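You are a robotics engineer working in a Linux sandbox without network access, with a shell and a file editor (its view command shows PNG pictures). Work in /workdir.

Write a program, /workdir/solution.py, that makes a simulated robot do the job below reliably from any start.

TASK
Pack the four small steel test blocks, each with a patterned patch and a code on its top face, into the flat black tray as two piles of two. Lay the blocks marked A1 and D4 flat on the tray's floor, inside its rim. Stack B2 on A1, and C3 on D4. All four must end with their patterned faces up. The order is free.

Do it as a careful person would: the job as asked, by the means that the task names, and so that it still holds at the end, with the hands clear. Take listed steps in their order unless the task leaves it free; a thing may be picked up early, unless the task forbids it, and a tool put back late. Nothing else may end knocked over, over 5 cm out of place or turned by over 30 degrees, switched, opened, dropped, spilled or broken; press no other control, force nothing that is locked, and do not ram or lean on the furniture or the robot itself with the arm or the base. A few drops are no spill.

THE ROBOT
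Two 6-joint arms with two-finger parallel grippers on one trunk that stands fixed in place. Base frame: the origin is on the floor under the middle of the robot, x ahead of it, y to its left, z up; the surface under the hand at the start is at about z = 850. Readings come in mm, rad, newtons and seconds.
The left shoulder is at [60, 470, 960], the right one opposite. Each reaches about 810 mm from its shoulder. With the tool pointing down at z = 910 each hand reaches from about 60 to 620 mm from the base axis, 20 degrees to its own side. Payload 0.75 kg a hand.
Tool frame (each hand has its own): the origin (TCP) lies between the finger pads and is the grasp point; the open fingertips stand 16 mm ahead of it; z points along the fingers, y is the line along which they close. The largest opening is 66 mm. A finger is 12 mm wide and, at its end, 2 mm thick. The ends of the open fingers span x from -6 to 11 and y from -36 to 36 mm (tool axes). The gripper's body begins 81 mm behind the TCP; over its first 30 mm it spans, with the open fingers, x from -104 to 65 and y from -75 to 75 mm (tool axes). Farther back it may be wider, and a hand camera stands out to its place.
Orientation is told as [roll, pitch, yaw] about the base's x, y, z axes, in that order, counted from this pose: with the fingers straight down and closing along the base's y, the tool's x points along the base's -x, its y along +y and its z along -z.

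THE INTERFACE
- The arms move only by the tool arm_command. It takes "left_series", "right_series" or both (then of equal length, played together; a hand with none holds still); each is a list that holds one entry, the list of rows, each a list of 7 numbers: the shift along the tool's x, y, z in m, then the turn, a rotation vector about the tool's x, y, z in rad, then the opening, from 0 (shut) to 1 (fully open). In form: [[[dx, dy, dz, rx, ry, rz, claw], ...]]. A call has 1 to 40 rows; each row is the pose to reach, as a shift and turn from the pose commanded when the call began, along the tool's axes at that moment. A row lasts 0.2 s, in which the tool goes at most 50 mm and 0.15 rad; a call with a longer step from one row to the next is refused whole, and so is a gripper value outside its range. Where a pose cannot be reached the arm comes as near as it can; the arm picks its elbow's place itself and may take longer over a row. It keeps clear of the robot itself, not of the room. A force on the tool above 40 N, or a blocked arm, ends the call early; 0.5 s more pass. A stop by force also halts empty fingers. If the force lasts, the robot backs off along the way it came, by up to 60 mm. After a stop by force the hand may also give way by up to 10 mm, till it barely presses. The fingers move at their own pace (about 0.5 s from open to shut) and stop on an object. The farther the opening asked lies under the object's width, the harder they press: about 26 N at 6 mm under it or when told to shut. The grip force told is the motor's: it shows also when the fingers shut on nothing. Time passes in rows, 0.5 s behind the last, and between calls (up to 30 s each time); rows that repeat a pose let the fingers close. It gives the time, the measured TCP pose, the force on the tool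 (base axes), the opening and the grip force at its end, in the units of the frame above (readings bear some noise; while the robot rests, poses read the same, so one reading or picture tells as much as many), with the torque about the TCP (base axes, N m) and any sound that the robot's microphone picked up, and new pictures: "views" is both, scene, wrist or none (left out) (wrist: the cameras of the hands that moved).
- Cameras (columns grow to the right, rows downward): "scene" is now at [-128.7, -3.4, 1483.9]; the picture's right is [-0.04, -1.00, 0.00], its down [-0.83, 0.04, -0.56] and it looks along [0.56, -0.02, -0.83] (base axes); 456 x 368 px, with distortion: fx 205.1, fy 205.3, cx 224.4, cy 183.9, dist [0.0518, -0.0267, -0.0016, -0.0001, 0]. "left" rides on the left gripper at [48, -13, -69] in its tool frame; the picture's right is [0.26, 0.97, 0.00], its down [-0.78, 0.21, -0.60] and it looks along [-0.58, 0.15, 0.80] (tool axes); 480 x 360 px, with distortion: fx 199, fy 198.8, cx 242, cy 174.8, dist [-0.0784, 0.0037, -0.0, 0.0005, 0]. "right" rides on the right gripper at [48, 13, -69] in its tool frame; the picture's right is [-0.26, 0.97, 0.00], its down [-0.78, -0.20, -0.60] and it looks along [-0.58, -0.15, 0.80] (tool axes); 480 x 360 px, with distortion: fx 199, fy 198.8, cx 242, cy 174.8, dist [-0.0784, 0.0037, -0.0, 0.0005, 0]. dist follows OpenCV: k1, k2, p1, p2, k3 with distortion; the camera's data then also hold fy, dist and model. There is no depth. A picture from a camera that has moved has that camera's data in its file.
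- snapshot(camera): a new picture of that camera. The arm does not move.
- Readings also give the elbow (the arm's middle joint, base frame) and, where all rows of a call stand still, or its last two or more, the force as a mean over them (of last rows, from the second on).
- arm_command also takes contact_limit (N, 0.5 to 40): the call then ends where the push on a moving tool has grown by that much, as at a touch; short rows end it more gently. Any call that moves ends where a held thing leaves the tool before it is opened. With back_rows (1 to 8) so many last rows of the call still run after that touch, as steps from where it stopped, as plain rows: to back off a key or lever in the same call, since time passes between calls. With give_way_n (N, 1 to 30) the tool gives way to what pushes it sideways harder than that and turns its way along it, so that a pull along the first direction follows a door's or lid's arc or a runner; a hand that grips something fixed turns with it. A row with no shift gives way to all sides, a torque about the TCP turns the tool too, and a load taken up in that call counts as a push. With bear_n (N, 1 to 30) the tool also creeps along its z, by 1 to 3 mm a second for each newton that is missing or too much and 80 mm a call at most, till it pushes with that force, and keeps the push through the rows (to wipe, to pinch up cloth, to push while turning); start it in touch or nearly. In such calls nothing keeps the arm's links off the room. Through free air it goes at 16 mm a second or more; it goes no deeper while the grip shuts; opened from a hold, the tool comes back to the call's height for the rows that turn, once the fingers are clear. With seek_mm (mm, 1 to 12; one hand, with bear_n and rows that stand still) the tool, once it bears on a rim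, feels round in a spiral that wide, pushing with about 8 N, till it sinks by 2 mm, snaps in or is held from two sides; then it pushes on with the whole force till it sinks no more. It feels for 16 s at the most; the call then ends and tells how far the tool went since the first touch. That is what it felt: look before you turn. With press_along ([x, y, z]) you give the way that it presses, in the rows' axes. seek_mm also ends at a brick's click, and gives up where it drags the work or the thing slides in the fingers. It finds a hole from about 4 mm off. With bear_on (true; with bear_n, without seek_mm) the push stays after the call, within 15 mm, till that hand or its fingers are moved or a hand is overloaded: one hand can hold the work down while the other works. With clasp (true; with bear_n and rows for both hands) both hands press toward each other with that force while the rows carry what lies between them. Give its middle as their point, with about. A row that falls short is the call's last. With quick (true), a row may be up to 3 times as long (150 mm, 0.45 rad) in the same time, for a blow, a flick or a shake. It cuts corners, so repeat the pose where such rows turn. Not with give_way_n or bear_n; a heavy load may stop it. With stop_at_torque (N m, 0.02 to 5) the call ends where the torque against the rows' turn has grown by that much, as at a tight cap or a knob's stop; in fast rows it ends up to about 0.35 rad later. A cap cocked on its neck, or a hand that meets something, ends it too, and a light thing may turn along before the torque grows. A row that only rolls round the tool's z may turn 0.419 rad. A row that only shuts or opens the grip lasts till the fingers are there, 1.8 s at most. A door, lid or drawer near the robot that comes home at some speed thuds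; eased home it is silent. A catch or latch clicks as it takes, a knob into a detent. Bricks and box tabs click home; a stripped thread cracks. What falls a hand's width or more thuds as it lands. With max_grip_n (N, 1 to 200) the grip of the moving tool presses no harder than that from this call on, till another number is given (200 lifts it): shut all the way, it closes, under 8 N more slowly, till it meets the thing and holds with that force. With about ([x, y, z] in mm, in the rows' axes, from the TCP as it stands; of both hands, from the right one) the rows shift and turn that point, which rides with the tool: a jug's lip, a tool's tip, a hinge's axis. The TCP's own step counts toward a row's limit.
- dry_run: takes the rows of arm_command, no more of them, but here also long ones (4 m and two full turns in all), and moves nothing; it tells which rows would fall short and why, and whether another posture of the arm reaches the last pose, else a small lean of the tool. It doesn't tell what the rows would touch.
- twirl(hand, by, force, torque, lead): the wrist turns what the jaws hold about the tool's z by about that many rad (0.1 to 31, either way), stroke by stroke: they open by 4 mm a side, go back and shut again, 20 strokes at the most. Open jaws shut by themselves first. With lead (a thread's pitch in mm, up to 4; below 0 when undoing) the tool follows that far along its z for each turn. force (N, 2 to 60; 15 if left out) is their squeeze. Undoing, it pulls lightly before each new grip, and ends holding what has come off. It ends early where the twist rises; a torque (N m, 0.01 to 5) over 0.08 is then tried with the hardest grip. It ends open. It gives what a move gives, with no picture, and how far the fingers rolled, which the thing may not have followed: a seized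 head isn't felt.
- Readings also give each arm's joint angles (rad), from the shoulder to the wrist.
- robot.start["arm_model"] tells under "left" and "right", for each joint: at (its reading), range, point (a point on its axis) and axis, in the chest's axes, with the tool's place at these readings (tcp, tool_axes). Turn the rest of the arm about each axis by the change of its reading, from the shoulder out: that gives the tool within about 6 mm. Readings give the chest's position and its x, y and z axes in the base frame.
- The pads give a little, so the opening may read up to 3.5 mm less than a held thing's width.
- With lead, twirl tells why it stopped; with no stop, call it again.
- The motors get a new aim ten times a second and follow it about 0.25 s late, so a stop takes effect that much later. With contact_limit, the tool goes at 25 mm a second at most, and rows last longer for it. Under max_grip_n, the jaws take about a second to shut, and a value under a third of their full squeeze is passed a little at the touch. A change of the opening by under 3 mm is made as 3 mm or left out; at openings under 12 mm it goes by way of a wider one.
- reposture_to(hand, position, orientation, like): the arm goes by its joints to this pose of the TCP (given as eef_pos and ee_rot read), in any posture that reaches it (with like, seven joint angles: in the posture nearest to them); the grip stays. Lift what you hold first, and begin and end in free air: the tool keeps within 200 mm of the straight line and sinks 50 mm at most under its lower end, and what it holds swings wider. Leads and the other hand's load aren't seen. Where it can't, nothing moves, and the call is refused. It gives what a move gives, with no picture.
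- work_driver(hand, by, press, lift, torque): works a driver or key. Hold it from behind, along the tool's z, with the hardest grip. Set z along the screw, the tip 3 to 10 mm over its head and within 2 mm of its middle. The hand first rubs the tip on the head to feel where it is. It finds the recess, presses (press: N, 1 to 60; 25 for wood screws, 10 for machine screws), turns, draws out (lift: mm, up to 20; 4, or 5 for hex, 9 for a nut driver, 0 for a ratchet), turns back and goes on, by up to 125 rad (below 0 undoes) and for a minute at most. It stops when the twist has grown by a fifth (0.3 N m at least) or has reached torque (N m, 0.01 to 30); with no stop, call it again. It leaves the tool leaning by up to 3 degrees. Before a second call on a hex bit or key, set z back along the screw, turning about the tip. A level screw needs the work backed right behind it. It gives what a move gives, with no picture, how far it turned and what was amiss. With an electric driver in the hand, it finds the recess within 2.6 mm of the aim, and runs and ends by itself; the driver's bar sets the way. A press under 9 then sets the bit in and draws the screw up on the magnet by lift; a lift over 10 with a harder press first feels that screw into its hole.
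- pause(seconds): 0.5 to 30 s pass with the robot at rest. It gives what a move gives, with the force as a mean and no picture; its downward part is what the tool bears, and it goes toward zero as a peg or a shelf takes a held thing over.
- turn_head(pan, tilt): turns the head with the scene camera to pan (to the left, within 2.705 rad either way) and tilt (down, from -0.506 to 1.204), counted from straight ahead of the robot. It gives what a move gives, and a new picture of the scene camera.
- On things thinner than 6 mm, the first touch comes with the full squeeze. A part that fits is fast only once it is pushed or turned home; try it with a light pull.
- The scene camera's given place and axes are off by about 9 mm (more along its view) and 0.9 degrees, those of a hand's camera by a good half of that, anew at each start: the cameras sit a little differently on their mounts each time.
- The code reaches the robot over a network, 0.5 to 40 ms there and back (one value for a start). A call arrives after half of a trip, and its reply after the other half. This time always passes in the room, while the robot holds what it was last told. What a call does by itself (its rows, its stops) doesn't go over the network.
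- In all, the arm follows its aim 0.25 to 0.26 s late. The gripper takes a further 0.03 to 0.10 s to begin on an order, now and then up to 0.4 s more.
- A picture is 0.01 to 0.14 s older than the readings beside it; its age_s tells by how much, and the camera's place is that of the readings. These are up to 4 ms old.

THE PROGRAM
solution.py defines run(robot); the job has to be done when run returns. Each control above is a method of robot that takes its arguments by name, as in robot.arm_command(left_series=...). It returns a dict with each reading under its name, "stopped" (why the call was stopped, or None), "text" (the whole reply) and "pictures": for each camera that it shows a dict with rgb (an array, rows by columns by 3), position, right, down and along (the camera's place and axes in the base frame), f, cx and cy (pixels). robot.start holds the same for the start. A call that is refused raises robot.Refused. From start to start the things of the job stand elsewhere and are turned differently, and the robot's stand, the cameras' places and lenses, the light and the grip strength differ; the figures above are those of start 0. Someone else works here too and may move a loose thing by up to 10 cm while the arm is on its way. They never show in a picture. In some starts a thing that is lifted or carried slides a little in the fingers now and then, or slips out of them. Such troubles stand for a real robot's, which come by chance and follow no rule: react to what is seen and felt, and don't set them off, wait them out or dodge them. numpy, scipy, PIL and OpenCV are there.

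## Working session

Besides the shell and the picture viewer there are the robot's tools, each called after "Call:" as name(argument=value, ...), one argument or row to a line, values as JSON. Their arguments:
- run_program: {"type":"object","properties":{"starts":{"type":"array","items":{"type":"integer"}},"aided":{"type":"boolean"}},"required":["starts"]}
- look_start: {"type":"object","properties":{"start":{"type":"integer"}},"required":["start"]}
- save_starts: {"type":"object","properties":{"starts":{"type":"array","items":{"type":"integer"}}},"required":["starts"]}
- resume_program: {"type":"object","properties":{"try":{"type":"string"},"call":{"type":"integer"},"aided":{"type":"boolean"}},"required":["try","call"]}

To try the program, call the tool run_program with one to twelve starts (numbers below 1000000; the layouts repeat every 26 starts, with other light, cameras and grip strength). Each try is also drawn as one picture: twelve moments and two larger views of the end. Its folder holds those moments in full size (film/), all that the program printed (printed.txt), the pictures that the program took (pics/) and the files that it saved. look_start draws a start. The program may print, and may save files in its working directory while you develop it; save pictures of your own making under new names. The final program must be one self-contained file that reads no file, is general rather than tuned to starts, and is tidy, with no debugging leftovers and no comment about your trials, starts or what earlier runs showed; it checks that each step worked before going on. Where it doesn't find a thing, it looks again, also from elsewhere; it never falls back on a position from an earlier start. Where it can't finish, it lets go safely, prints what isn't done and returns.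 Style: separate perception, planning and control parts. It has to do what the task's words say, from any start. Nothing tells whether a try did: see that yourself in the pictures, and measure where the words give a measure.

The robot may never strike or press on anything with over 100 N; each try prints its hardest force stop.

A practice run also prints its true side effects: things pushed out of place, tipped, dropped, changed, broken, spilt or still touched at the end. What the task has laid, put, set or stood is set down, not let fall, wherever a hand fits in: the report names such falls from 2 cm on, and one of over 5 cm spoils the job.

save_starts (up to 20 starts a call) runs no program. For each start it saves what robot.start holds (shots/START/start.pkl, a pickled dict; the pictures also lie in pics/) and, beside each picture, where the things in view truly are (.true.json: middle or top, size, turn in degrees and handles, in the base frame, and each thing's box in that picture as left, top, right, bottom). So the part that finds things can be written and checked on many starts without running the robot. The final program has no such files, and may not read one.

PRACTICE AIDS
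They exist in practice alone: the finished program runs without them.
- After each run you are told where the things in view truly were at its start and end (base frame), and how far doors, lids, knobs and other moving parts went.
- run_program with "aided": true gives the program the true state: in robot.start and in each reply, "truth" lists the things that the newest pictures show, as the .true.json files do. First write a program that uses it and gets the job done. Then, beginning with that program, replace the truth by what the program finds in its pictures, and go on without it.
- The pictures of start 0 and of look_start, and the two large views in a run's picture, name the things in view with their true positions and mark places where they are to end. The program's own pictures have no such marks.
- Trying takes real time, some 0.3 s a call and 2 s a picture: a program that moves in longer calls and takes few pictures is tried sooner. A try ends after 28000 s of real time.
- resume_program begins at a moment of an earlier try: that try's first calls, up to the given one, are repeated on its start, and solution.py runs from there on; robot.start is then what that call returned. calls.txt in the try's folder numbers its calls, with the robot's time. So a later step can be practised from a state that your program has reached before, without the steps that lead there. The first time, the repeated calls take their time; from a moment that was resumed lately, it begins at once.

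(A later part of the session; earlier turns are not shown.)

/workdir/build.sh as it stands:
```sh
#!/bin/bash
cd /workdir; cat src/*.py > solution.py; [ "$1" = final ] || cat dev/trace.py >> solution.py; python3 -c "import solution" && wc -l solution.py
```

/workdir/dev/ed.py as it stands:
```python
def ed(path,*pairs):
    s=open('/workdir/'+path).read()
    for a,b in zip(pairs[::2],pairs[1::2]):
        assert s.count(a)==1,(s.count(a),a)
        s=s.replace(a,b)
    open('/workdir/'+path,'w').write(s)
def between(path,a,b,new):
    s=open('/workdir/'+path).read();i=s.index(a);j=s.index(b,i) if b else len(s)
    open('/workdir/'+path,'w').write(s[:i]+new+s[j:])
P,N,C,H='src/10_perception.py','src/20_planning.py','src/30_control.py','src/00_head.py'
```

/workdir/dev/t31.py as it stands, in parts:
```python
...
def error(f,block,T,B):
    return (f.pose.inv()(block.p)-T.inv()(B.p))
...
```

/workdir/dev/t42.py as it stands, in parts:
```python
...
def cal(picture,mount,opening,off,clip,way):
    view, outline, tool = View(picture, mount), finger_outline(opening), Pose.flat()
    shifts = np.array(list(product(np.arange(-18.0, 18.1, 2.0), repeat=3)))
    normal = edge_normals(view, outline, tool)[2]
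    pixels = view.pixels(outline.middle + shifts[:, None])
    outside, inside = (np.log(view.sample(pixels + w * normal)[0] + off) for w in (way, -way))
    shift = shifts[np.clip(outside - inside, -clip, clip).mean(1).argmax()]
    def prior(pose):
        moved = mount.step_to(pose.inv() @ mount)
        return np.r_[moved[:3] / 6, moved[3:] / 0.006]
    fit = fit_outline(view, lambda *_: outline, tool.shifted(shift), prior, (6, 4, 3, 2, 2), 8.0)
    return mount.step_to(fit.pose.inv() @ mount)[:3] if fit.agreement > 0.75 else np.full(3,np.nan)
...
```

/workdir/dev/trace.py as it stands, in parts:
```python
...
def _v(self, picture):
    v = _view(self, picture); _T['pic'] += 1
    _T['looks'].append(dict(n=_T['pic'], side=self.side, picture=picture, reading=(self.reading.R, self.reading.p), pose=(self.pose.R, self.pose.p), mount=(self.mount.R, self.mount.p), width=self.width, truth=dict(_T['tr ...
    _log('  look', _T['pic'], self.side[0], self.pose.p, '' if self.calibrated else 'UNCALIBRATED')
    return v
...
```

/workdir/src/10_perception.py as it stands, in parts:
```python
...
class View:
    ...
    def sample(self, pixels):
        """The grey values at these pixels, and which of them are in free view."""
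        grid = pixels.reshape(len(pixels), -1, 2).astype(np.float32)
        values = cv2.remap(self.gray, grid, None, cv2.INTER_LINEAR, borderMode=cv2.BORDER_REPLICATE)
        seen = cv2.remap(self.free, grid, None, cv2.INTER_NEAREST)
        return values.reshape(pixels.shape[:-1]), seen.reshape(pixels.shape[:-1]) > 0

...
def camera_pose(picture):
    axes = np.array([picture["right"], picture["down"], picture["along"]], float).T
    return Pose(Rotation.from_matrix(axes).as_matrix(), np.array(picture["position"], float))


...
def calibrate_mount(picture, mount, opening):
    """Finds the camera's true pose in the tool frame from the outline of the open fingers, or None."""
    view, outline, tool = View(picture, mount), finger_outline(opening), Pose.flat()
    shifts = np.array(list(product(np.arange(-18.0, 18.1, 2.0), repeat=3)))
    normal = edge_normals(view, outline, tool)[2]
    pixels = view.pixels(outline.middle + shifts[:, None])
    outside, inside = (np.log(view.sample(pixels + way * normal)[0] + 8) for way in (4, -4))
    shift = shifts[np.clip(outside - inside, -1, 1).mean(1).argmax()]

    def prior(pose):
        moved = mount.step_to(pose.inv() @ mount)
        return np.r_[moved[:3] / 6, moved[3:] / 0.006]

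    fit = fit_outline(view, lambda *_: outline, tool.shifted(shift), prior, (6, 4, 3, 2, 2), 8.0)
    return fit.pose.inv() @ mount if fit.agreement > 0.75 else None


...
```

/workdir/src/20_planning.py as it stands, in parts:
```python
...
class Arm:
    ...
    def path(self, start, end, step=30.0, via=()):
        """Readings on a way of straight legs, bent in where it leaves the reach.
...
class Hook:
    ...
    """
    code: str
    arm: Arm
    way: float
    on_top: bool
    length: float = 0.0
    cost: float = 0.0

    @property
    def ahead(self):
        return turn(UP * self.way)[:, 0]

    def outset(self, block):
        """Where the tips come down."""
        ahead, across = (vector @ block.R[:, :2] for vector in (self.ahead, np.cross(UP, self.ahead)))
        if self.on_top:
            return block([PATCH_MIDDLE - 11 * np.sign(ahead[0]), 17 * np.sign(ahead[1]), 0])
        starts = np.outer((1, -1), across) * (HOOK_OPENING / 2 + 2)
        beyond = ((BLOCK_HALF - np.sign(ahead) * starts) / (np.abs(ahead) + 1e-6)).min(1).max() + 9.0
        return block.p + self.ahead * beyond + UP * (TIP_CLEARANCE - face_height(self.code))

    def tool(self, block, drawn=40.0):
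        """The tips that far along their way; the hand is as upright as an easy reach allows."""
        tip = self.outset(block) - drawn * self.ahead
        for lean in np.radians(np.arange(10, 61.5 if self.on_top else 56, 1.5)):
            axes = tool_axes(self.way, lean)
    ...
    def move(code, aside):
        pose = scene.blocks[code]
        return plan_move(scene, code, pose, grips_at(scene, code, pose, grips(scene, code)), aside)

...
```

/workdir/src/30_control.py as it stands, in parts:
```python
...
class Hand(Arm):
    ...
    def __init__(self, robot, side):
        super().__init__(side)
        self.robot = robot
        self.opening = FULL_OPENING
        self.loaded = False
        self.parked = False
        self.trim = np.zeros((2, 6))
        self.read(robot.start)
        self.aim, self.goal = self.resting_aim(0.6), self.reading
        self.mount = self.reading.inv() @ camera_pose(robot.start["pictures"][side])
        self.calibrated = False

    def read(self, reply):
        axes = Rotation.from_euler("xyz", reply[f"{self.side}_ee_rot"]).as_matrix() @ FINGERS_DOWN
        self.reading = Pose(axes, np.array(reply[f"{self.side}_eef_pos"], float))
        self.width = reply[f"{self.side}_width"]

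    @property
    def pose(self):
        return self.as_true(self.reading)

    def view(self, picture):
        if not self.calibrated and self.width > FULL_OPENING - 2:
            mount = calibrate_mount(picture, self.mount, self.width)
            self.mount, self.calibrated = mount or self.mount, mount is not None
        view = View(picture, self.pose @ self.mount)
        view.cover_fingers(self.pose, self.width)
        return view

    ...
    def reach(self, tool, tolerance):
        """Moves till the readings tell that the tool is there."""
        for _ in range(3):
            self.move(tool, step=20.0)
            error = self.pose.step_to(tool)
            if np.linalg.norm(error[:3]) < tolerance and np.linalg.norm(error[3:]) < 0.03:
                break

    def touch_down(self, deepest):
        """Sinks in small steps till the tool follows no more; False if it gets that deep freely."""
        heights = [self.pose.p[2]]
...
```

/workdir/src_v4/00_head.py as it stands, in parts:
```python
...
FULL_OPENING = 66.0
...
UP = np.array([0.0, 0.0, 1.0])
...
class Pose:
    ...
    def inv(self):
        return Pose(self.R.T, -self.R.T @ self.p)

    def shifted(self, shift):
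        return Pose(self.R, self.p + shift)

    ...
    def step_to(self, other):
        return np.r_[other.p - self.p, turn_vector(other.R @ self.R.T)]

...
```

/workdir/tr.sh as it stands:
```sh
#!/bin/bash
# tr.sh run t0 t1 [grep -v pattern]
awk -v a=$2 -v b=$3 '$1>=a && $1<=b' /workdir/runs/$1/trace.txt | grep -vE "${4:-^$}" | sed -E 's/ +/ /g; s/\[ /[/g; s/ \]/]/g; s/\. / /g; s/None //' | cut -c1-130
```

```bash
cd /workdir && python3 - <<'E'
import sys;sys.path.insert(0,'dev')
from ed import *
ed(P,'np.log(view.sample(pixels + way * normal)[0] + 8) for way in (4, -4))','view.sample(pixels + way * normal)[0] for way in (4, -4))',
'shift = shifts[np.clip(outside - inside, -1, 1).mean(1).argmax()]','shift = shifts[(outside - inside).mean(1).argmax()]')
ed(C,'''        self.mount = self.reading.inv() @ camera_pose(robot.start["pictures"][side])
        self.calibrated = False
''','''        self.nominal_mount = self.reading.inv() @ camera_pose(robot.start["pictures"][side])
        self.seen_mounts = []
''',
'''        self.width = reply[f"{self.side}_width"]
''','''        self.width = reply[f"{self.side}_width"]
        self.upward_force = reply[f"{self.side}_force"][2]
''',
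'''    def view(self, picture):
        if not self.calibrated and self.width > FULL_OPENING - 2:
            mount = calibrate_mount(picture, self.mount, self.width)
            self.mount, self.calibrated = mount or self.mount, mount is not None
''','''    @property
    def mount(self):
        """The camera's pose in the tool frame: that of its sightings which agrees best with the others."""
        return min(self.seen_mounts, key=lambda mount: sum(np.linalg.norm(mount.p - other.p) for other in self.seen_mounts),
                   default=self.nominal_mount)

    def view(self, picture):
        if len(self.seen_mounts) < 5 and self.width > FULL_OPENING - 2:
            self.seen_mounts += filter(None, [calibrate_mount(picture, self.nominal_mount, self.width)])
''',
'''        """Moves till the readings tell that the tool is there."""
''','''        """Moves till the readings tell that the tool is there; where something holds it up, it eases off."""
''',
'''            error = self.pose.step_to(tool)
            if np.linalg.norm(error[:3]) < tolerance and np.linalg.norm(error[3:]) < 0.03:
                break
''','''            error = self.pose.step_to(tool)
            if error[2] < -2.5 and self.upward_force > 18:
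                return self.move(self.pose.shifted(2 * UP))
            if np.linalg.norm(error[:3]) < tolerance and np.linalg.norm(error[3:]) < 0.03:
                break
''')
ed('dev/trace.py',"'' if self.calibrated else 'UNCALIBRATED'","'' if self.seen_mounts else 'UNCALIBRATED'")
E
cd dev; sed -i 's/np.log(view.sample(pixels + w \* normal)\[0\] + off)/np.log(view.sample(pixels + w * normal)[0] + off)/; s/^V=.*/V=[(150,1,4),(3000,1,4)]/' t42.py; (python3 t42.py 0 > /tmp/a0 2>&1 & python3 t42.py 1 > /tmp/a1 2>&1; wait); paste /tmp/a0 /tmp/a1; cd ..; ./build.sh
```

```text
226	198
[[0 0 0 0]	[[2 1 1 0]
 [0 0 0 0]]	 [2 1 1 0]]
1805 solution.py
```

Call:
resume_program(
  try="018_start48",
  call=41,
  aided=true,
)

```text
start 48: the program ran to its end; ended at 397 s after 175 calls; force stops 0; side effects: none; picture: runs/026_start48/film.png
truly, at the start (base frame, mm): clad test coupon middle [451.0, 37.0, 857.0], turned -61.0 degrees; nozzle tray top [362.0, -124.0, 853.0], turned 169.0 degrees; clad test coupon middle [456.0, -294.0, 858.0], turned -81.0 degrees; clad test coupon middle [658.0, -91.0, 858.0], turned 153.0 degrees; clad test coupon middle [627.0, -290.0, 857.0], turned -69.0 degrees; nozzle tray middle [362.0, -124.0, 857.0], turned 171.0 degrees; black strap clamp middle [656.0, 110.0, 871.0], turned -86.0 degrees; dusting brush middle [728.0, 18.0, 858.0], turned 0.0 degrees
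truly, at the end (base frame, mm): clad test coupon middle [401.0, -130.0, 861.0], turned -100.0 degrees; nozzle tray top [363.0, -124.0, 853.0], turned 169.0 degrees; clad test coupon middle [323.0, -118.0, 862.0], turned -100.0 degrees; clad test coupon middle [402.0, -132.0, 876.0], turned -101.0 degrees; clad test coupon middle [328.0, -117.0, 878.0], turned -101.0 degrees; safety goggles middle [560.0, 520.0, 887.0], turned -80.0 degrees; nozzle tray middle [363.0, -124.0, 857.0], turned 171.0 degrees; wire brush middle [670.0, 450.0, 870.0], turned -87.0 degrees
211s a block slipped from the right hand
392s Done: B2 lies on A1 and C3 on D4, in the tray.
```

```bash
cd /workdir && grep -E "TAKE|DRAG|SLIDE|PLACED|PRINT|END" runs/026_start48/trace.txt | cut -c1-140; ./tr.sh 026_start48 128 190 "level|crept|look" | head -50 | cut -c1-120
```

```text
 133.7 SLIDE B2 right press lean 61 [-36.7 -26.1  -0. ] [672.5 -33.8 864.5] y-47.4 t0.0
 164.8 SLIDE B2 right hook lean 55 [-115.3 -138.2   -0. ] [641.5 -60.2 864.5] y-39.7 t0.0
 192.8 TAKE D4 right lean 0 [ 465.  -288.3  865.5] y101.3 t0.0
 210.8 PRINT a block slipped from the right hand
 217.4 TAKE D4 right lean 0 [ 458.5 -290.   865.5] y104.3 t0.0
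 247.8 PLACED D4 True off [-1.  -0.8 -0.2] y-0.8 t0.6 ([323.0, -119.0, 862.0], -100.0, 0)
 247.8 TAKE A1 left lean 15 [447.8  40.9 862.5] y121.4 t0.0
 284.7 PLACED A1 False off [117.6  -9.5  -3. ] y10.2 t0.0 ([351.0, -5.0, 857.0], -89.0, 0)
 284.7 TAKE A1 right lean 10 [354.7  -0.7 862.5] y90.3 t0.0
 321.1 PLACED A1 True off [0.  1.1 0.7] y-0.8 t1.7 ([401.0, -130.0, 861.0], -100.0, 0)
 321.1 TAKE C3 right lean 0 [ 550.  -306.5  863.5] y107.9 t0.0
 351.4 PLACED C3 True off [ 2.8 -4.6 -1.3] y-0.6 t1.0 ([328.0, -117.0, 878.0], -101.0, 0)
 351.4 TAKE B2 right lean 5 [ 527.1 -180.5  864.5] y-39.9 t0.0
 387.3 PLACED B2 True off [-2.3 -1.3  0.4] y-0.3 t0.7 ([402.0, -132.0, 876.0], -101.0, 0)
 392.1 PRINT Done: B2 lies on A1 and C3 on D4, in the tray.
 396.8 END cpu 74 looks 37
 129.2 move r [549.4 -161.8 1030.4] err [-2.2 0.9 -2.6] [-0.2 0.5 -0.] span 574 F 26 Fz -9
 132.9 move r [350 -130 1040.] err [-0.9 -1.8 -5.] [-0.4 0.5 0.1] span 522 F 21 Fz 2
 133.7 block D4 [463.3 -294.6 865.7] y101.3 t1.1 view 1.00 agr 0.96 r ([456.0, -294.0, 858.0], -81.0, 0)
 133.7 block C3 [555.6 -308.6 862.2] y106.2 t1.4 view 1.00 agr 0.90 r ([547.0, -311.0, 857.0], -76.0, 0)
 133.7 tray [360.7 -127.2 853.2] y172.7 t2.1 view 1.00 agr 1.00 ([362.0, -124.0, 857.0], 171.0, 0)
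 133.7 SLIDE B2 right press lean 61 [-36.7 -26.1 -0.] [672.5 -33.8 864.5] y-47.4 t0.0
 145.3 move r [575.3 -79.6 977.4] err [2.1 0.5 1.6] [0.4 -0.3 0.1] span 511 F 18 Fz 0
 146.1 block B2 [676.2 -28.2 863.1] y-48.4 t3.0 view 1.00 agr 0.69 r ([676.0, -39.0, 858.0], 131.0, 0)
 148.8 move r [613.4 -45.8 940.4] err [0.2 0.2 -2.2] [-0.1 0.2 -0.4] span 547 F 24 Fz -1
 149.6 block B2 [672.3 -29.7 866.8] y-47.5 t0.6 view 1.00 agr 0.77 r ([676.0, -39.0, 858.0], 131.0, 0)
 153.7 move r [665.5 -11.9 892.2] err [-0.2 3.1 0.5] [0.3 -0.3 0.4] span 587 F 28 Fz 6
 154.4 move r [665.5 -11.9 892.2] err [1.1 -1 -2.1] [-0.4 0.5 -0.2] span 588 F 8 Fz -4
 155.5 move r [665.5 -11.9 880.2] err [1.4 -0.1 3.] [0.1 -0.6 -0.1] span 586 F 12 Fz 7
 158.1 move r o [631 -36.5 843.6] err [5.8 7 37.9] [2.3 -3 0.1] span 563 F 24 Fz 8
 160.0 move r o [635.9 -33.1 908.6] err [-0.2 0.1 -11.3] [-0.7 1 0.2] span 573 F 9 Fz -9
 161.2 move r [614.1 -48.5 920.1] err [1.1 2.2 6.4] [0.3 -0.7 -0.2] span 551 F 29 Fz -4
 162.4 move r [606.9 -52.2 935.] err [-2.1 0.5 -1.8] [-0.1 -0 0.4] span 540 F 27 Fz -3
 164.0 move r [576.4 -99.2 995.4] err [-0.2 0.5 -0.1] [-0.1 0.1 -0.1] span 574 F 26 Fz -6
 164.8 block B2 [637.7 -60.2 863.4] y-39.7 t1.7 view 1.00 agr 0.98 r ([642.0, -64.0, 858.0], 139.0, 0)
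 164.8 block [628.6 128.9 861.7] y173.6 t7.1 view 0.69 agr 0.76 
 164.8 SLIDE B2 right hook lean 55 [-115.3 -138.2 -0.] [641.5 -60.2 864.5] y-39.7 t0.0
 172.0 move r [589.2 -122.8 966.3] err [0.8 -0.5 -1.5] [-0.4 0 -0.] span 519 F 24 Fz -1
 172.7 block B2 [636.6 -54.7 861.5] y-38.3 t0.6 view 1.00 agr 0.94 r ([642.0, -64.0, 858.0], 139.0, 0)
 175.3 move r [612.4 -84.1 923.3] err [-1.7 0.4 -1.3] [-0 0.3 0.7] span 548 F 25 Fz -0
 176.1 block B2 [637.8 -56.3 866.2] y-39.9 t1.0 view 1.00 agr 0.79 r ([642.0, -64.0, 858.0], 139.0, 0)
 179.9 move r [650.4 -39.7 894.5] err [0.1 2.3 -0.] [0.3 -0.1 0.2] span 575 F 26 Fz 5
 180.8 move r [650.4 -39.7 880.5] err [1.9 0.9 0.7] [0.2 -0.1 -0.1] span 575 F 8 Fz 6
 187.0 move r o [544.2 -167.1 871.6] err [1.9 3.7 2.9] [0.7 -0.7 0.2] span 549 F 27 Fz 0
 188.1 move r o [548 -162.4 898.6] err [-1.8 1.1 0.5] [0.1 0.2 -0.1] span 559 F 11 Fz -6
 189.3 move r [542.4 -166 933.6] err [-0.1 -0.3 -0.7] [-0.2 0.2 0.] span 563 F 9 Fz -8
```

```bash
cd /workdir; ls; wc -l src/*.py; cat build.sh; cat src/00_head.py; cat src/10_perception.py
```

```text
build.sh
dev
kin0.py
mont.py
pics
runs
shots
show.py
solution.py
src
src_v1
src_v2
src_v3
src_v4
start0
tr.sh
view
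  132 src/00_head.py
  471 src/10_perception.py
  608 src/20_planning.py
  505 src/30_control.py
 1716 total
#!/bin/bash
cd /workdir; cat src/*.py > solution.py; [ "$1" = final ] || cat dev/trace.py >> solution.py; python3 -c "import solution" && wc -l solution.py
"""Packs four coded steel blocks into a tray: A1 and D4 on its floor, B2 on A1 and C3 on D4.

Lengths are in mm and angles in rad. After the geometry come three parts: perception (pictures to
poses), planning (poses to grips and places) and control (moves, checks and the job itself).
"""
from dataclasses import dataclass, field, replace
from itertools import permutations, product

import cv2
import numpy as np
from scipy import fft
from scipy.spatial.transform import Rotation

BASES = ("A1", "D4")
STACKED_ON = {"B2": "A1", "C3": "D4"}
CODES = (*BASES, *STACKED_ON)

TABLE_Z = 850.0
# A block's frame lies in the middle of its top face, with x toward the code.
BLOCK_HALF = np.array([35.0, 20.0])
THICKNESS = {"A1": 14.0, "B2": 16.0, "C3": 15.0, "D4": 17.0, None: 15.5}
PATCH_RISE = 1.5
PATCH_MIDDLE = -6.1
# The tray's frame lies on the table under its middle, with x along it.
TRAY_HALF = np.array([90.0, 50.0])
TRAY_INSIDE = np.array([85.0, 45.0])
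TRAY_HEIGHT = 14.0
TRAY_FLOOR = 3.0
# The end of a finger, in the tool frame.
TIP_X = (-1.9, 8.6)
TIP_Z = 16.4
FULL_OPENING = 66.0


# ---------------------------------------------------------------------------------- geometry

UP = np.array([0.0, 0.0, 1.0])
FINGERS_DOWN = np.diag([-1.0, 1.0, -1.0])


def unit(v):
    return v / np.linalg.norm(v, axis=-1, keepdims=True)


def turn(vector):
    """The rotation matrix of a rotation vector."""
    return cv2.Rodrigues(np.asarray(vector, float))[0]


def turn_vector(matrix):
    return Rotation.from_matrix(matrix).as_rotvec()


def turn_between(a, b):
    """The smallest rotation that takes the unit vector a to b."""
    axis = np.cross(a, b)
    size = np.linalg.norm(axis)
    return turn(axis / max(size, 1e-9) * np.arctan2(size, a @ b))


def wrap(angle, period=2 * np.pi):
    return (angle + period / 2) % period - period / 2


def heading(vector):
    return np.arctan2(vector[1], vector[0])


def apart(a, b):
    """The level distance between two points."""
    return float(np.hypot(a[0] - b[0], a[1] - b[1]))


@dataclass
class Pose:
    """A frame: the columns of R are its axes, p is its origin."""
    R: np.ndarray
    p: np.ndarray

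    @staticmethod
    def flat(x=0.0, y=0.0, z=0.0, yaw=0.0):
        return Pose(turn(UP * yaw), np.array([x, y, z], float))

    def __matmul__(self, other):
        return Pose(self.R @ other.R, self.R @ other.p + self.p)

    def __call__(self, points):
        return np.asarray(points, float) @ self.R.T + self.p

    def inv(self):
        return Pose(self.R.T, -self.R.T @ self.p)

    def shifted(self, shift):
        return Pose(self.R, self.p + shift)

    def nudged(self, step):
        """Shifted by step[:3] and turned about its origin by step[3:], both along the parent's axes."""
        return Pose(turn(step[3:]) @ self.R, self.p + step[:3])

    def step_to(self, other):
        return np.r_[other.p - self.p, turn_vector(other.R @ self.R.T)]

    def levelled(self):
        return Pose.flat(*self.p, self.yaw)

    @property
    def yaw(self):
        return heading(self.R[:, 0])

    @property
    def tilt(self):
        return np.arccos(np.clip(abs(self.R[2, 2]), 0, 1))


def facing_like(model, pose):
    """The pose, or the pose turned half round: whichever is nearer to the model."""
    return pose if pose.R[:, 0] @ model.R[:, 0] > 0 else pose @ Pose.flat(yaw=np.pi)


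def laid_flat(pose):
    return Pose.flat(*pose.p[:2], TABLE_Z, pose.yaw)


def face_height(code):
    """From a block's underside to the face that bears its code."""
    return THICKNESS[code] - PATCH_RISE


def block_corners(code):
    return np.array(list(product((-35.0, 35.0), (-20.0, 20.0), (-face_height(code), 0.0))))


# -------------------------------------------------------------------------------- perception

# From farther away a block's height and tilt are not seen well.
NEAR = 250.0


class View:
    """A picture, the pose of its camera and the pixels that the hand leaves free."""

    def __init__(self, picture, pose):
        self.lens = picture
        self.gray = cv2.GaussianBlur(picture["rgb"].astype(np.float32).mean(axis=2), (0, 0), 0.7)
        self.pose = pose
        self.free = np.ones(self.gray.shape, np.uint8)

    def pixels(self, points):
        """Projects points; those that the lens cannot show come to lie far outside the picture."""
        local = (points - self.pose.p) @ self.pose.R
        depth = np.maximum(local[..., 2], 1e-3)
        x, y = np.clip(local[..., 0] / depth, -20, 20), np.clip(local[..., 1] / depth, -20, 20)
        k1, k2, p1, p2, k3 = self.lens.get("dist", np.zeros(5))
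        r2 = np.minimum(x * x + y * y, 3.0)
        gain = 1 + r2 * (k1 + r2 * (k2 + r2 * k3))
        u = x * gain + 2 * p1 * x * y + p2 * (r2 + 2 * x * x)
        v = y * gain + 2 * p2 * x * y + p1 * (r2 + 2 * y * y)
        focal = np.array([self.lens["f"], self.lens.get("fy", self.lens["f"])])
        return np.stack([u, v], -1) * focal + [self.lens["cx"], self.lens["cy"]]

    def sample(self, pixels):
        """The grey values at these pixels, and which of them are in free view."""
        grid = pixels.reshape(len(pixels), -1, 2).astype(np.float32)
        values = cv2.remap(self.gray, grid, None, cv2.INTER_LINEAR, borderMode=cv2.BORDER_REPLICATE)
        seen = cv2.remap(self.free, grid, None, cv2.INTER_NEAREST)
        return values.reshape(pixels.shape[:-1]), seen.reshape(pixels.shape[:-1]) > 0

    def plane(self, frame, xs, ys):
        """Samples the frame's x-y plane: rows follow ys, columns xs."""
        x, y = np.meshgrid(xs, ys)
        return self.sample(self.pixels(frame(np.stack([x, y, 0 * x], -1))))

    def cover(self, points, margin=2):
        """Marks the convex hull of these points as hidden."""
        hull = cv2.convexHull(np.round(self.pixels(points)).astype(np.int32))
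        cv2.fillConvexPoly(self.free, hull, 0)
        cv2.polylines(self.free, [hull], True, 0, 2 * margin + 1)

    def cover_block(self, code, pose):
        self.cover(pose(block_corners(code)))

    def cover_fingers(self, tool, opening):
        for side, part in product((1, -1), FINGER_PARTS):
            self.cover(tool((part + [0, opening / 2, 0]) * [1, side, 1]))


def camera_pose(picture):
    axes = np.array([picture["right"], picture["down"], picture["along"]], float).T
    return Pose(Rotation.from_matrix(axes).as_matrix(), np.array(picture["position"], float))


@dataclass
class Outline:
    """Short pieces of straight edges. `bright` points to the brighter side; `either` lets it be the darker."""
    middle: np.ndarray
    half: np.ndarray
    bright: np.ndarray
    edge: np.ndarray
    either: np.ndarray
    shown: np.ndarray

    @staticmethod
    def of(edges, piece):
        """From edges given as (start, end, direction to the brighter side)."""
        pieces = []
        for number, (start, end, bright) in enumerate(np.array(edges, float)):
            count = max(1, round(np.linalg.norm(end - start) / piece))
            step = (end - start) / count
            pieces += [(start + step * (k + 0.5), step / 2, bright, number, False, True) for k in range(count)]
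        return Outline(*(np.array(column) for column in zip(*pieces)))

    def spots(self):
        return self.middle[:, None] + np.linspace(-0.8, 0.8, 5)[:, None] * self.half[:, None]

    def eye_on_bright_side(self, view, pose):
        return ((pose.inv()(view.pose.p) - self.middle) * self.bright).sum(1) > 0


def rectangle(x0, x1, y0, y1, outward, gap):
    """A rectangle's edges, `gap` short of its corners; brighter outside if outward is 1, inside if -1."""
    ends = [((x, y0 + gap, 0), (x, y1 - gap, 0), (s * outward, 0, 0)) for x, s in ((x0, -1), (x1, 1))]
    return ends + [((x0 + gap, y, 0), (x1 - gap, y, 0), (0, s * outward, 0)) for y, s in ((y0, -1), (y1, 1))]


FACE_EDGES = rectangle(-35, 35, -20, 20, -1, 1.5) + rectangle(-26.3, 14.1, -15.3, 15.3, 1, 1.5)
FACE_OUTLINE = Outline.of(FACE_EDGES, 7)
ON_PATCH = FACE_OUTLINE.edge >= 4
TRAY_OUTLINE = Outline.of(rectangle(-90, 90, -50, 50, 1, 10), 10)
# Two convex parts of a finger as its camera sees them, with y counted outward from the pad.
FINGER_PARTS = (
    np.array([[TIP_X[1], 0, TIP_Z], [TIP_X[0], 0, TIP_Z], [-28, 6, -60], [19.5, 26.5, -40], [18, 3, -30]]),
    np.array([[-28, 6, -60], [15, 26, -22], [22, 12, -32], [24, 3, -45], [24, 40, -42], [0, 60, -60]], float),
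)


def face_silhouette(view, pose):
    """The patch stands proud of the face; where a block's side is out of sight, anything may lie behind it."""
    facing = FACE_OUTLINE.eye_on_bright_side(view, pose)
    rise = ON_PATCH * np.where(facing, 0.5, 1.3)
    return replace(FACE_OUTLINE, middle=FACE_OUTLINE.middle + rise[:, None] * UP, either=facing & ~ON_PATCH)


def block_silhouette(code):
    """Like face_silhouette, followed by the feet and the upright edges of those sides that the camera sees."""
    depth = face_height(code)
    feet = [(start - depth * UP, end - depth * UP, -np.array(bright)) for start, end, bright in FACE_EDGES[:4]]
    uprights = [((x, y, -1.5), (x, y, 1.5 - depth), (x / 70, y / 40, 0)) for x, y in product((-35, 35), (-20, 20))]
    whole, count = Outline.of(FACE_EDGES + feet + uprights, 7), len(ON_PATCH)

    def silhouette(view, pose):
        face, eye = face_silhouette(view, pose), pose.inv()(view.pose.p)
        seen_sides = ((eye - whole.middle) * np.sign(whole.bright) > 12).sum(1)
        return replace(whole, middle=np.r_[face.middle, whole.middle[count:]], shown=(whole.edge < 8) | (seen_sides == 1),
                       either=np.r_[face.either, whole.edge[count:] > 0])
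    return silhouette


def tray_silhouette(view, pose):
    """The tray's outline is its foot where a wall faces the camera, else the top of its rim."""
    rise = np.where(TRAY_OUTLINE.eye_on_bright_side(view, pose), 3.0, 13.3)
    return replace(TRAY_OUTLINE, middle=TRAY_OUTLINE.middle + rise[:, None] * UP)


def finger_outline(opening):
    edges = []
    for side in (1, -1):
        near, far, back, inner = (np.array([x, side * (opening / 2 + 0.3 + y), z]) for x, y, z in (
            (TIP_X[1], 0, TIP_Z), (TIP_X[0], 0, TIP_Z), (15.9, 17.6, -22), (-17.8, 4.2, -30)))
        for start, end, bright in ((near, back, (1, 0, 0.3)), (far, inner, (0, -side, 0))):
            edges.append((start + 0.06 * (end - start), end, bright))
        edges.append((0.8 * near + 0.2 * far, 0.2 * near + 0.8 * far, (0, -side, 0)))
    return Outline.of(edges, 4)


def edge_normals(view, outline, pose):
    """Where an outline's pieces lie in the picture, and their normals toward the brighter side."""
    middle, spots = view.pixels(pose(outline.middle)), view.pixels(pose(outline.spots()))
    tangent = unit(spots[:, -1] - spots[:, 0] + 1e-9)
    normal = np.stack([tangent[:, 1], -tangent[:, 0]], 1)
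    normal *= np.sign(((view.pixels(pose(outline.middle + outline.bright)) - middle) * normal).sum(1))[:, None]
    return middle, spots, normal


def find_edges(view, outline, pose, reach):
    """For each piece the best edge within `reach` pixels: its place, normal, contrast, and if it is in view."""
    middle, spots, normal = edge_normals(view, outline, pose)
    offsets = np.arange(-reach - 1.5, reach + 1.51, 0.5)
    values, seen = view.sample(spots[:, :, None] + offsets[:, None] * normal[:, None, None])
    profile, seen = values.mean(1), seen.all(1) & outline.shown[:, None]
    rise = np.where(seen[:, 4:] & seen[:, :-4], profile[:, 4:] - profile[:, :-4], np.nan)
    if reach <= 3:
        rise = np.where(outline.either[:, None] & (rise < 0), -0.4 * rise, rise)
    before, peak, after = rise[:, :-2], rise[:, 1:-1], rise[:, 2:]
    offsets = offsets[3:-3]
    merit = np.sqrt(np.where((peak >= before) & (peak > after) & (peak > 0), peak, 0))
    rows, best = np.arange(len(merit)), (merit * np.exp(-0.5 * (offsets / reach) ** 2)).argmax(1)
    found = merit[rows, best] > 0
    a, b, c = (np.where(found, part[rows, best], fill) for part, fill in ((before, 0), (peak, 1), (after, 0)))
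    shift = offsets[best] + 0.25 * (a - c) / (a - 2 * b + c)
    in_view = np.isfinite(peak[:, len(offsets) // 2])
    return middle + shift[:, None] * normal, normal, np.where(found, b, 0), in_view


@dataclass
class Fit:
    """A pose with, for each piece of its outline, whether it is in view and whether an edge lies there."""
    pose: Pose
    distance: float
    in_view: np.ndarray
    matched: np.ndarray
    code: str = None
    likely_code: str = None
    clarity: float = 0.0

    @property
    def agreement(self):
        return self.matched.sum() / max(1, self.in_view.sum())

    @property
    def merit(self):
        return self.matched.sum() - 0.5 * (self.in_view & ~self.matched).sum()


def fit_outline(view, outline_at, pose, prior, reaches, least_contrast=3.0):
    """Moves a pose till its outline lies on the picture's edges; prior(pose) gives further residuals."""
    probes = np.diag([0.05] * 3 + [0.001] * 3)
    for reach in reaches:
        outline = outline_at(view, pose)
        target, normal, contrast, in_view = find_edges(view, outline, pose, reach)
        trust = contrast ** 2 / (contrast ** 2 + (2 * least_contrast) ** 2)
        noise = max(0.4, reach / 4)

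        def residuals(at):
            return np.r_[((view.pixels(at(outline.middle)) - target) * normal).sum(1) / noise, prior(at)]

        r = residuals(pose)
        slope = np.array([(residuals(pose.nudged(probe)) - r) / probe.max() for probe in probes]).T
        for _ in range(5):
            weight = np.ones(len(r))
            weight[:len(trust)] = trust / (1 + (r[:len(trust)] / 1.5) ** 2)
            stiffness = slope.T @ (slope * weight[:, None]) + np.diag([1e-3] * 3 + [1.0] * 3)
            pose = pose.nudged(-np.linalg.solve(stiffness, slope.T @ (weight * r)))
            r = residuals(pose)
    matched = in_view & (contrast > least_contrast) & (np.abs(r[:len(trust)]) * noise < 0.8)
    return Fit(pose, np.linalg.norm(pose.p - view.pose.p), in_view, matched)


def scan_outline(view, outline, guess, shifts, turns, count, width=2.0, contrast=0.1):
    """Tries these shifts and turns of a guess; gives the poses that meet most edges of about this width and contrast."""
    normal = width * edge_normals(view, outline, guess)[2][:, None]
    spots, scores = outline.spots()[:, ::2] @ guess.R.T, []
    for vector in turns:
        pixels = view.pixels(guess.p + shifts[:, None, None] + spots @ turn(vector).T)
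        (bright, seen), (dark, also_seen) = view.sample(pixels + normal), view.sample(pixels - normal)
        step = np.log((bright.mean(2) + 15) / (dark.mean(2) + 15))
        evidence = step / (np.abs(step) + contrast)
        evidence = np.where(outline.either, np.abs(evidence) - 0.25, evidence)
        scores.append((evidence * ((seen & also_seen).all(2) & outline.shown)).sum(1))
    scores, poses = np.array(scores), []
    for _ in range(count):
        row, column = np.unravel_index(scores.argmax(), scores.shape)
        poses.append(guess.nudged(np.r_[shifts[column], turns[row]]))
        scores[:, np.linalg.norm(shifts - shifts[column], axis=1) < 3.5] = -np.inf
    return poses


def grid(*steps):
    """All sums of multiples of some vectors, each given with how many times it is taken either way."""
    return np.array([sum(parts) for parts in product(*([vector * k for k in range(-n, n + 1)] for vector, n in steps))])


def resting_prior(view, guess, tilt_doubt, height_doubt):
    """Holds a thing near the tilt and the height of a guess, as far as the camera's pose can be trusted."""
    def drop(pose):
        return pose.R[:, 2] @ (view.pose.p - pose.p)

    def prior(pose):
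        return np.r_[pose.R[:, 2] @ guess.R[:, :2] / tilt_doubt, (drop(pose) - drop(guess)) / height_doubt]
    return prior


def match_outline(view, outline, height, centre, span, cell, period, count):
    """Searches a square of a level plane for an outline; gives the best poses, each at another place."""
    xs, ys = (np.arange(c - span, c + span, cell) for c in centre[:2])
    image, seen = view.plane(Pose.flat(z=height), xs, ys)
    image = np.log(cv2.GaussianBlur(image, (0, 0), 0.7) + 15)
    slope = cv2.Sobel(image, cv2.CV_32F, 1, 0, scale=1 / 8) + 1j * cv2.Sobel(image, cv2.CV_32F, 0, 1, scale=1 / 8)
    slope *= cv2.erode(seen.astype(np.uint8), np.ones((3, 3), np.uint8)) / (np.abs(slope) + 0.025)
    spots = (outline.spots()[..., :2] @ [1, 1j]).ravel() / cell
    bright = np.repeat(outline.bright[:, :2] @ [1, 1j], 5) / len(spots)
    radius = int(np.abs(spots).max() * 1.15) + 2
    size = fft.next_fast_len(len(xs) + radius)
    spectrum = fft.fft2(slope.astype(np.complex64), (size, size))
    trials = list(product((0.9, 1.0, 1.1), np.arange(0, period - 0.01, np.radians(7.5))))
    best, choice = np.full(image.shape, -1.0, np.float32), np.zeros(image.shape, int)
    for number, (scale, yaw) in enumerate(trials):
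        placed = np.round(spots * scale * np.exp(1j * yaw))
        kernel = np.zeros((size, size), np.complex64)
        np.add.at(kernel, (placed.imag.astype(int), placed.real.astype(int)), bright * np.exp(1j * yaw))
        score = fft.ifft2(spectrum * fft.fft2(kernel).conj()).real[:len(ys), :len(xs)]
        choice[score > best] = number
        best = np.maximum(best, score)
    poses = []
    while len(poses) < count and best.max() > 0.18:
        row, column = np.unravel_index(best.argmax(), best.shape)
        scale, yaw = trials[choice[row, column]]
        place = view.pose.p + (np.array([xs[column], ys[row], height]) - view.pose.p) / scale
        poses.append(Pose.flat(*place, yaw))
        cv2.circle(best, (int(column), int(row)), radius // 2, -1.0, -1)
    return poses


def calibrate_mount(picture, mount, opening):
    """Finds the camera's true pose in the tool frame from the outline of the open fingers, or None."""
    view, outline, tool = View(picture, mount), finger_outline(opening), Pose.flat()
    shifts = np.array(list(product(np.arange(-18.0, 18.1, 2.0), repeat=3)))
    normal = edge_normals(view, outline, tool)[2]
    pixels = view.pixels(outline.middle + shifts[:, None])
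    outside, inside = (view.sample(pixels + way * normal)[0] for way in (4, -4))
    shift = shifts[(outside - inside).mean(1).argmax()]

    def prior(pose):
        moved = mount.step_to(pose.inv() @ mount)
        return np.r_[moved[:3] / 6, moved[3:] / 0.006]

    fit = fit_outline(view, lambda *_: outline, tool.shifted(shift), prior, (6, 4, 3, 2, 2), 8.0)
    return fit.pose.inv() @ mount if fit.agreement > 0.75 else None


# The strokes of the codes, in mm from the middle of the lettering.
STROKES = {
    "A1": [[(-6.4, -3.5), (-3.6, 3.5), (-0.8, -3.5)], [(-5.5, -1.5), (-1.7, -1.5)],
           [(2.2, 2.1), (4.2, 3.5), (4.2, -3.5)], [(2.2, -3.5), (6.0, -3.5)]],
    "B2": [[(-6.0, 0.1), (-2.6, 0.1), (-1.2, -0.9), (-1.2, -2.5), (-2.6, -3.5), (-6.0, -3.5), (-6.0, 3.5),
            (-2.9, 3.5), (-1.6, 2.6), (-1.6, 1.2), (-2.6, 0.1)],
           [(1.9, 2.3), (2.9, 3.5), (4.8, 3.5), (5.7, 2.3), (5.3, 0.8), (1.9, -2.7), (1.9, -3.5), (6.0, -3.5)]],
    "C3": [[(-0.9, 2.2), (-2.2, 3.5), (-4.5, 3.5), (-6.1, 1.6), (-6.1, -1.6), (-4.5, -3.5), (-2.2, -3.5), (-0.8, -2.1)],
           [(2.2, 2.4), (3.2, 3.5), (5.0, 3.5), (5.9, 2.0), (4.9, 0.2), (3.8, 0.1), (4.9, 0.0), (6.1, -1.7),
            (5.2, -3.5), (3.0, -3.5), (2.0, -2.3)]],
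    "D4": [[(-6.1, -3.5), (-6.1, 3.5), (-3.0, 3.5), (-1.1, 1.6), (-1.1, -1.6), (-3.0, -3.5), (-6.1, -3.5)],
           [(5.0, -3.7), (5.0, 3.5), (4.6, 3.5), (1.4, -1.8), (6.2, -1.8)]],
}
LETTERING = Pose.flat(x=25.3, yaw=-np.pi / 2)
LEGIBLE = 0.75
CODE_CELL = 0.25
CODE_XS, CODE_YS = np.arange(-10, 10.1, CODE_CELL), np.arange(-6.5, 6.6, CODE_CELL)


def draw_code(strokes):
    image = np.full((len(CODE_YS), len(CODE_XS)), 255, np.uint8)
    lines = [np.round((np.array(s) - [CODE_XS[0], CODE_YS[0]]) / CODE_CELL * 16).astype(np.int32) for s in strokes]
    cv2.polylines(image, lines, False, 0, 5, cv2.LINE_AA, 4)
    return image.astype(np.float32)


CODE_IMAGES = {code: draw_code(strokes) for code, strokes in STROKES.items()}


def read_code(view, pose):
    """The code that a block's lettering matches best, how well, and whether that leaves no doubt."""
    frame = pose @ LETTERING
    image, seen = view.plane(frame, CODE_XS, CODE_YS)
    if not seen.all():
        return None, 0.0, False
    origin, right, up = view.pixels(frame([[0, 0, 0], [1, 0, 0], [0, 1, 0]]))
    cells_per_pixel = np.linalg.norm(np.linalg.pinv(np.stack([right - origin, up - origin], 1)), axis=1) / CODE_CELL
    if cells_per_pixel.max() * CODE_CELL > 3.0:
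        return None, 0.0, False

    def detail(picture):
        return picture - cv2.GaussianBlur(picture, (0, 0), 12)

    image, scores = detail(image), {}
    for (code, drawn), blur in product(CODE_IMAGES.items(), (0.9, 1.3, 1.9)):
        wide, high = blur * cells_per_pixel
        pattern = detail(cv2.GaussianBlur(drawn, (0, 0), wide, sigmaY=high))[3:-3, 3:-3]
        scores[code] = max(scores.get(code, -1), cv2.matchTemplate(image, pattern, cv2.TM_CCOEFF_NORMED).max())
    second, best = sorted(scores, key=scores.get)[-2:]
    clear = scores[best] > LEGIBLE and 1 - scores[second] > 1.6 * (1 - scores[best]) + 0.04
    return best, float(scores[best]), clear


def as_block(view, fit, least_share):
    """The fit with its code read, or None unless enough of a block's face shows and matches."""
    face = replace(fit, in_view=fit.in_view[:len(ON_PATCH)], matched=fit.matched[:len(ON_PATCH)])
    patch_found = face.matched[ON_PATCH].sum() >= 0.5 * face.in_view[ON_PATCH].sum() > 3
    if face.in_view.mean() < least_share or not patch_found or face.agreement < 0.55:
        return None
    code, face.clarity, clear = read_code(view, fit.pose)
    face.code = code if clear else None
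    face.likely_code = code if face.clarity > LEGIBLE and face.distance < NEAR else None
    return face if face.code or max(face.agreement, fit.agreement) >= (0.62 if face.likely_code else 0.75) else None


def best_fit(fits):
    return max(filter(None, fits), key=lambda fit: fit.merit + 20 * fit.clarity, default=None)


def distinct(fits):
    """The best fit at each place."""
    found = []
    while best := best_fit(fits):
        found.append(best)
        fits = [fit for fit in fits if fit and apart(fit.pose.p, best.pose.p) > 36]
    return found


def find_blocks(view, centre, tilted=False):
    """Fits of the blocks that show round a spot of the table, lying level or, if asked for, also leaning."""
    height = TABLE_Z + face_height(None) + 4
    span = float(np.clip(1.2 * (view.pose.p[2] - TABLE_Z), 130, 280))
    cell = float(np.clip((view.pose.p[2] - height) / 80, 2.0, 3.0))
    leans = [(0, 0)] + ([(0.28, 0), (-0.28, 0), (0, 0.22), (0, -0.22)] if tilted else [])
    ways = [Pose.flat(), Pose.flat(yaw=np.pi), Pose.flat(x=2 * PATCH_MIDDLE, yaw=np.pi)]
    fits = []
    for pose, way, lean in product(match_outline(view, FACE_OUTLINE, height, centre, span, cell, 2 * np.pi, 8), ways, leans):
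        guess = pose @ way @ Pose(turn([*lean, 0]), np.zeros(3))
        prior = resting_prior(view, guess, 0.15 if tilted else 0.06, 15.0)
        fits.append(as_block(view, fit_outline(view, face_silhouette, guess, prior, (5, 3, 2, 2)), 0.55))
    return fits


def refit_block(view, code, known):
    """Fits a block that lies within about 15 mm of a known pose and may be half hidden."""
    silhouette, sight = block_silhouette(code), unit(known.p - view.pose.p)
    shifts = grid((1.5 * known.R[:, 0], 10), (1.5 * known.R[:, 1], 10), (4 * sight / sight[2], 1))
    guesses = scan_outline(view, silhouette(view, known), known, shifts, grid((0.045 * UP, 2)), 4)
    fits = (fit_outline(view, silhouette, guess, resting_prior(view, guess, 0.04, 6.0), (5, 3, 2, 2)) for guess in guesses)
    return best_fit(fit for fit in (as_block(view, fit, 0.4) for fit in fits) if fit and fit.code in (code, None))


def fit_held_block(view, code, tool, held):
    """The pose in the tool frame of the block between the fingers, which may have slid or swung; or None."""
    expected, (forward, across, down) = tool @ held, tool.R.T
    corners = expected(block_corners(code))

    def silhouette(view, pose):
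        outline = block_silhouette(code)(view, pose)
        return replace(outline, either=np.ones_like(outline.either))

    def attempt(guess):
        def prior(pose):
            local, step = tool.inv() @ pose, guess.step_to(pose)
            return np.r_[local.p[1] / 1.0, local.R[1, 0] / 0.02, local.R[1, 2] / 0.05, step[:3] / 2.0, step[3:] / 0.04]
        return fit_outline(view, silhouette, guess, prior, (3, 3, 2, 2))

    guesses = scan_outline(view, silhouette(view, expected), expected.shifted(4 * down),
                           grid((1.2 * forward, 10), (1.2 * down, 10)), grid((0.04 * across, 7)), 4)
    fit = max(map(attempt, [expected] + guesses),
              key=lambda fit: fit.merit - 0.7 * np.linalg.norm(fit.pose(block_corners(code)) - corners, axis=1).max())
    return tool.inv() @ fit.pose if fit.agreement > 0.6 else None


def fit_tray(view, guess, prior, reaches):
    """Fits the tray near a guess; None unless enough of its outline shows, with a dark floor within.

    Its glossy rim has edges of its own: a fit is the clearer, the brighter the table lies right beside it.
    """
    fit = fit_outline(view, tray_silhouette, guess, prior, reaches, 6.0)
    per_edge = np.bincount(TRAY_OUTLINE.edge[fit.matched], minlength=4)
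    if fit.agreement < 0.7 or per_edge[:2].max() < 3 or per_edge[2:].max() < 4:
        return None
    outline = tray_silhouette(view, fit.pose)
    inside, beside, outside = (
        view.sample(view.pixels(fit.pose(outline.middle + way * outline.bright))[fit.matched, None])[0] + 1 for way in (-4, 2, 8))
    fit.clarity = np.mean(np.minimum(1, beside / np.percentile(outside, 75)) ** 3)
    return fit if np.median(inside / outside) < 0.7 else None


def refit_tray(view, known):
    """Fits the tray within about 20 mm of a known pose."""
    shifts = grid((2 * known.R[:, 0], 10), (2 * known.R[:, 1], 10), (6 * UP, 1))
    width = np.clip(2.2 * view.lens["f"] / np.linalg.norm(known.p - view.pose.p), 1.8, 4.0)
    guesses = scan_outline(view, tray_silhouette(view, known), known, shifts, grid((0.03 * UP, 3)), 3, width, 0.6)
    prior = resting_prior(view, known, 0.03, 5.0)
    fits = (fit_tray(view, guess, prior, (8, 5, 3, 2, 2)) for guess in [known] + guesses)
    return best_fit(fit for fit in fits if fit and apart(fit.pose.p, known.p) < 30)


def has_dark_floor(view, fit, share):
    """Whether at least this share of the tray's floor, as far as it shows, is darker than the table round it."""
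    floor, seen = view.plane(fit.pose @ Pose.flat(z=TRAY_FLOOR), np.linspace(-75, 75, 16), np.linspace(-35, 35, 8))
    table = view.sample(view.pixels(fit.pose(TRAY_OUTLINE.middle + 12 * TRAY_OUTLINE.bright))[fit.matched, None])[0]
    return (floor[seen] < 0.8 * np.median(table)).sum() > share * seen.sum()


def find_tray(view, centre, span):
    guesses = map(laid_flat, match_outline(view, TRAY_OUTLINE, TABLE_Z + 10, centre, span, 4.0, np.pi, 4))
    fits = (fit_tray(view, guess, resting_prior(view, guess, 0.05, 10.0), (12, 8, 5, 3, 2, 2)) for guess in guesses)
    fit = best_fit(fit for fit in fits if fit and fit.in_view.mean() > 0.4
                   and has_dark_floor(view, fit, 0.3 if fit.agreement > 0.8 else 0.9))
    return fit and best_fit([fit, refit_tray(view, fit.pose)])


def shows_whole_tray(view, fit):
    sides = np.bincount(TRAY_OUTLINE.edge[fit.matched], minlength=4)
    return (sides.min() >= 3 and fit.in_view.mean() > 0.65 and fit.distance < 340
            and (fit.agreement > 0.9 or has_dark_floor(view, fit, 0.9)))


def brought_to(height, pose, eye):
    """A thing's pose laid level, and moved along the line of sight to the height at which it must lie."""
    return Pose.flat(*(eye + (pose.p - eye) * (eye[2] - height) / (eye[2] - pose.p[2])), pose.yaw)
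```

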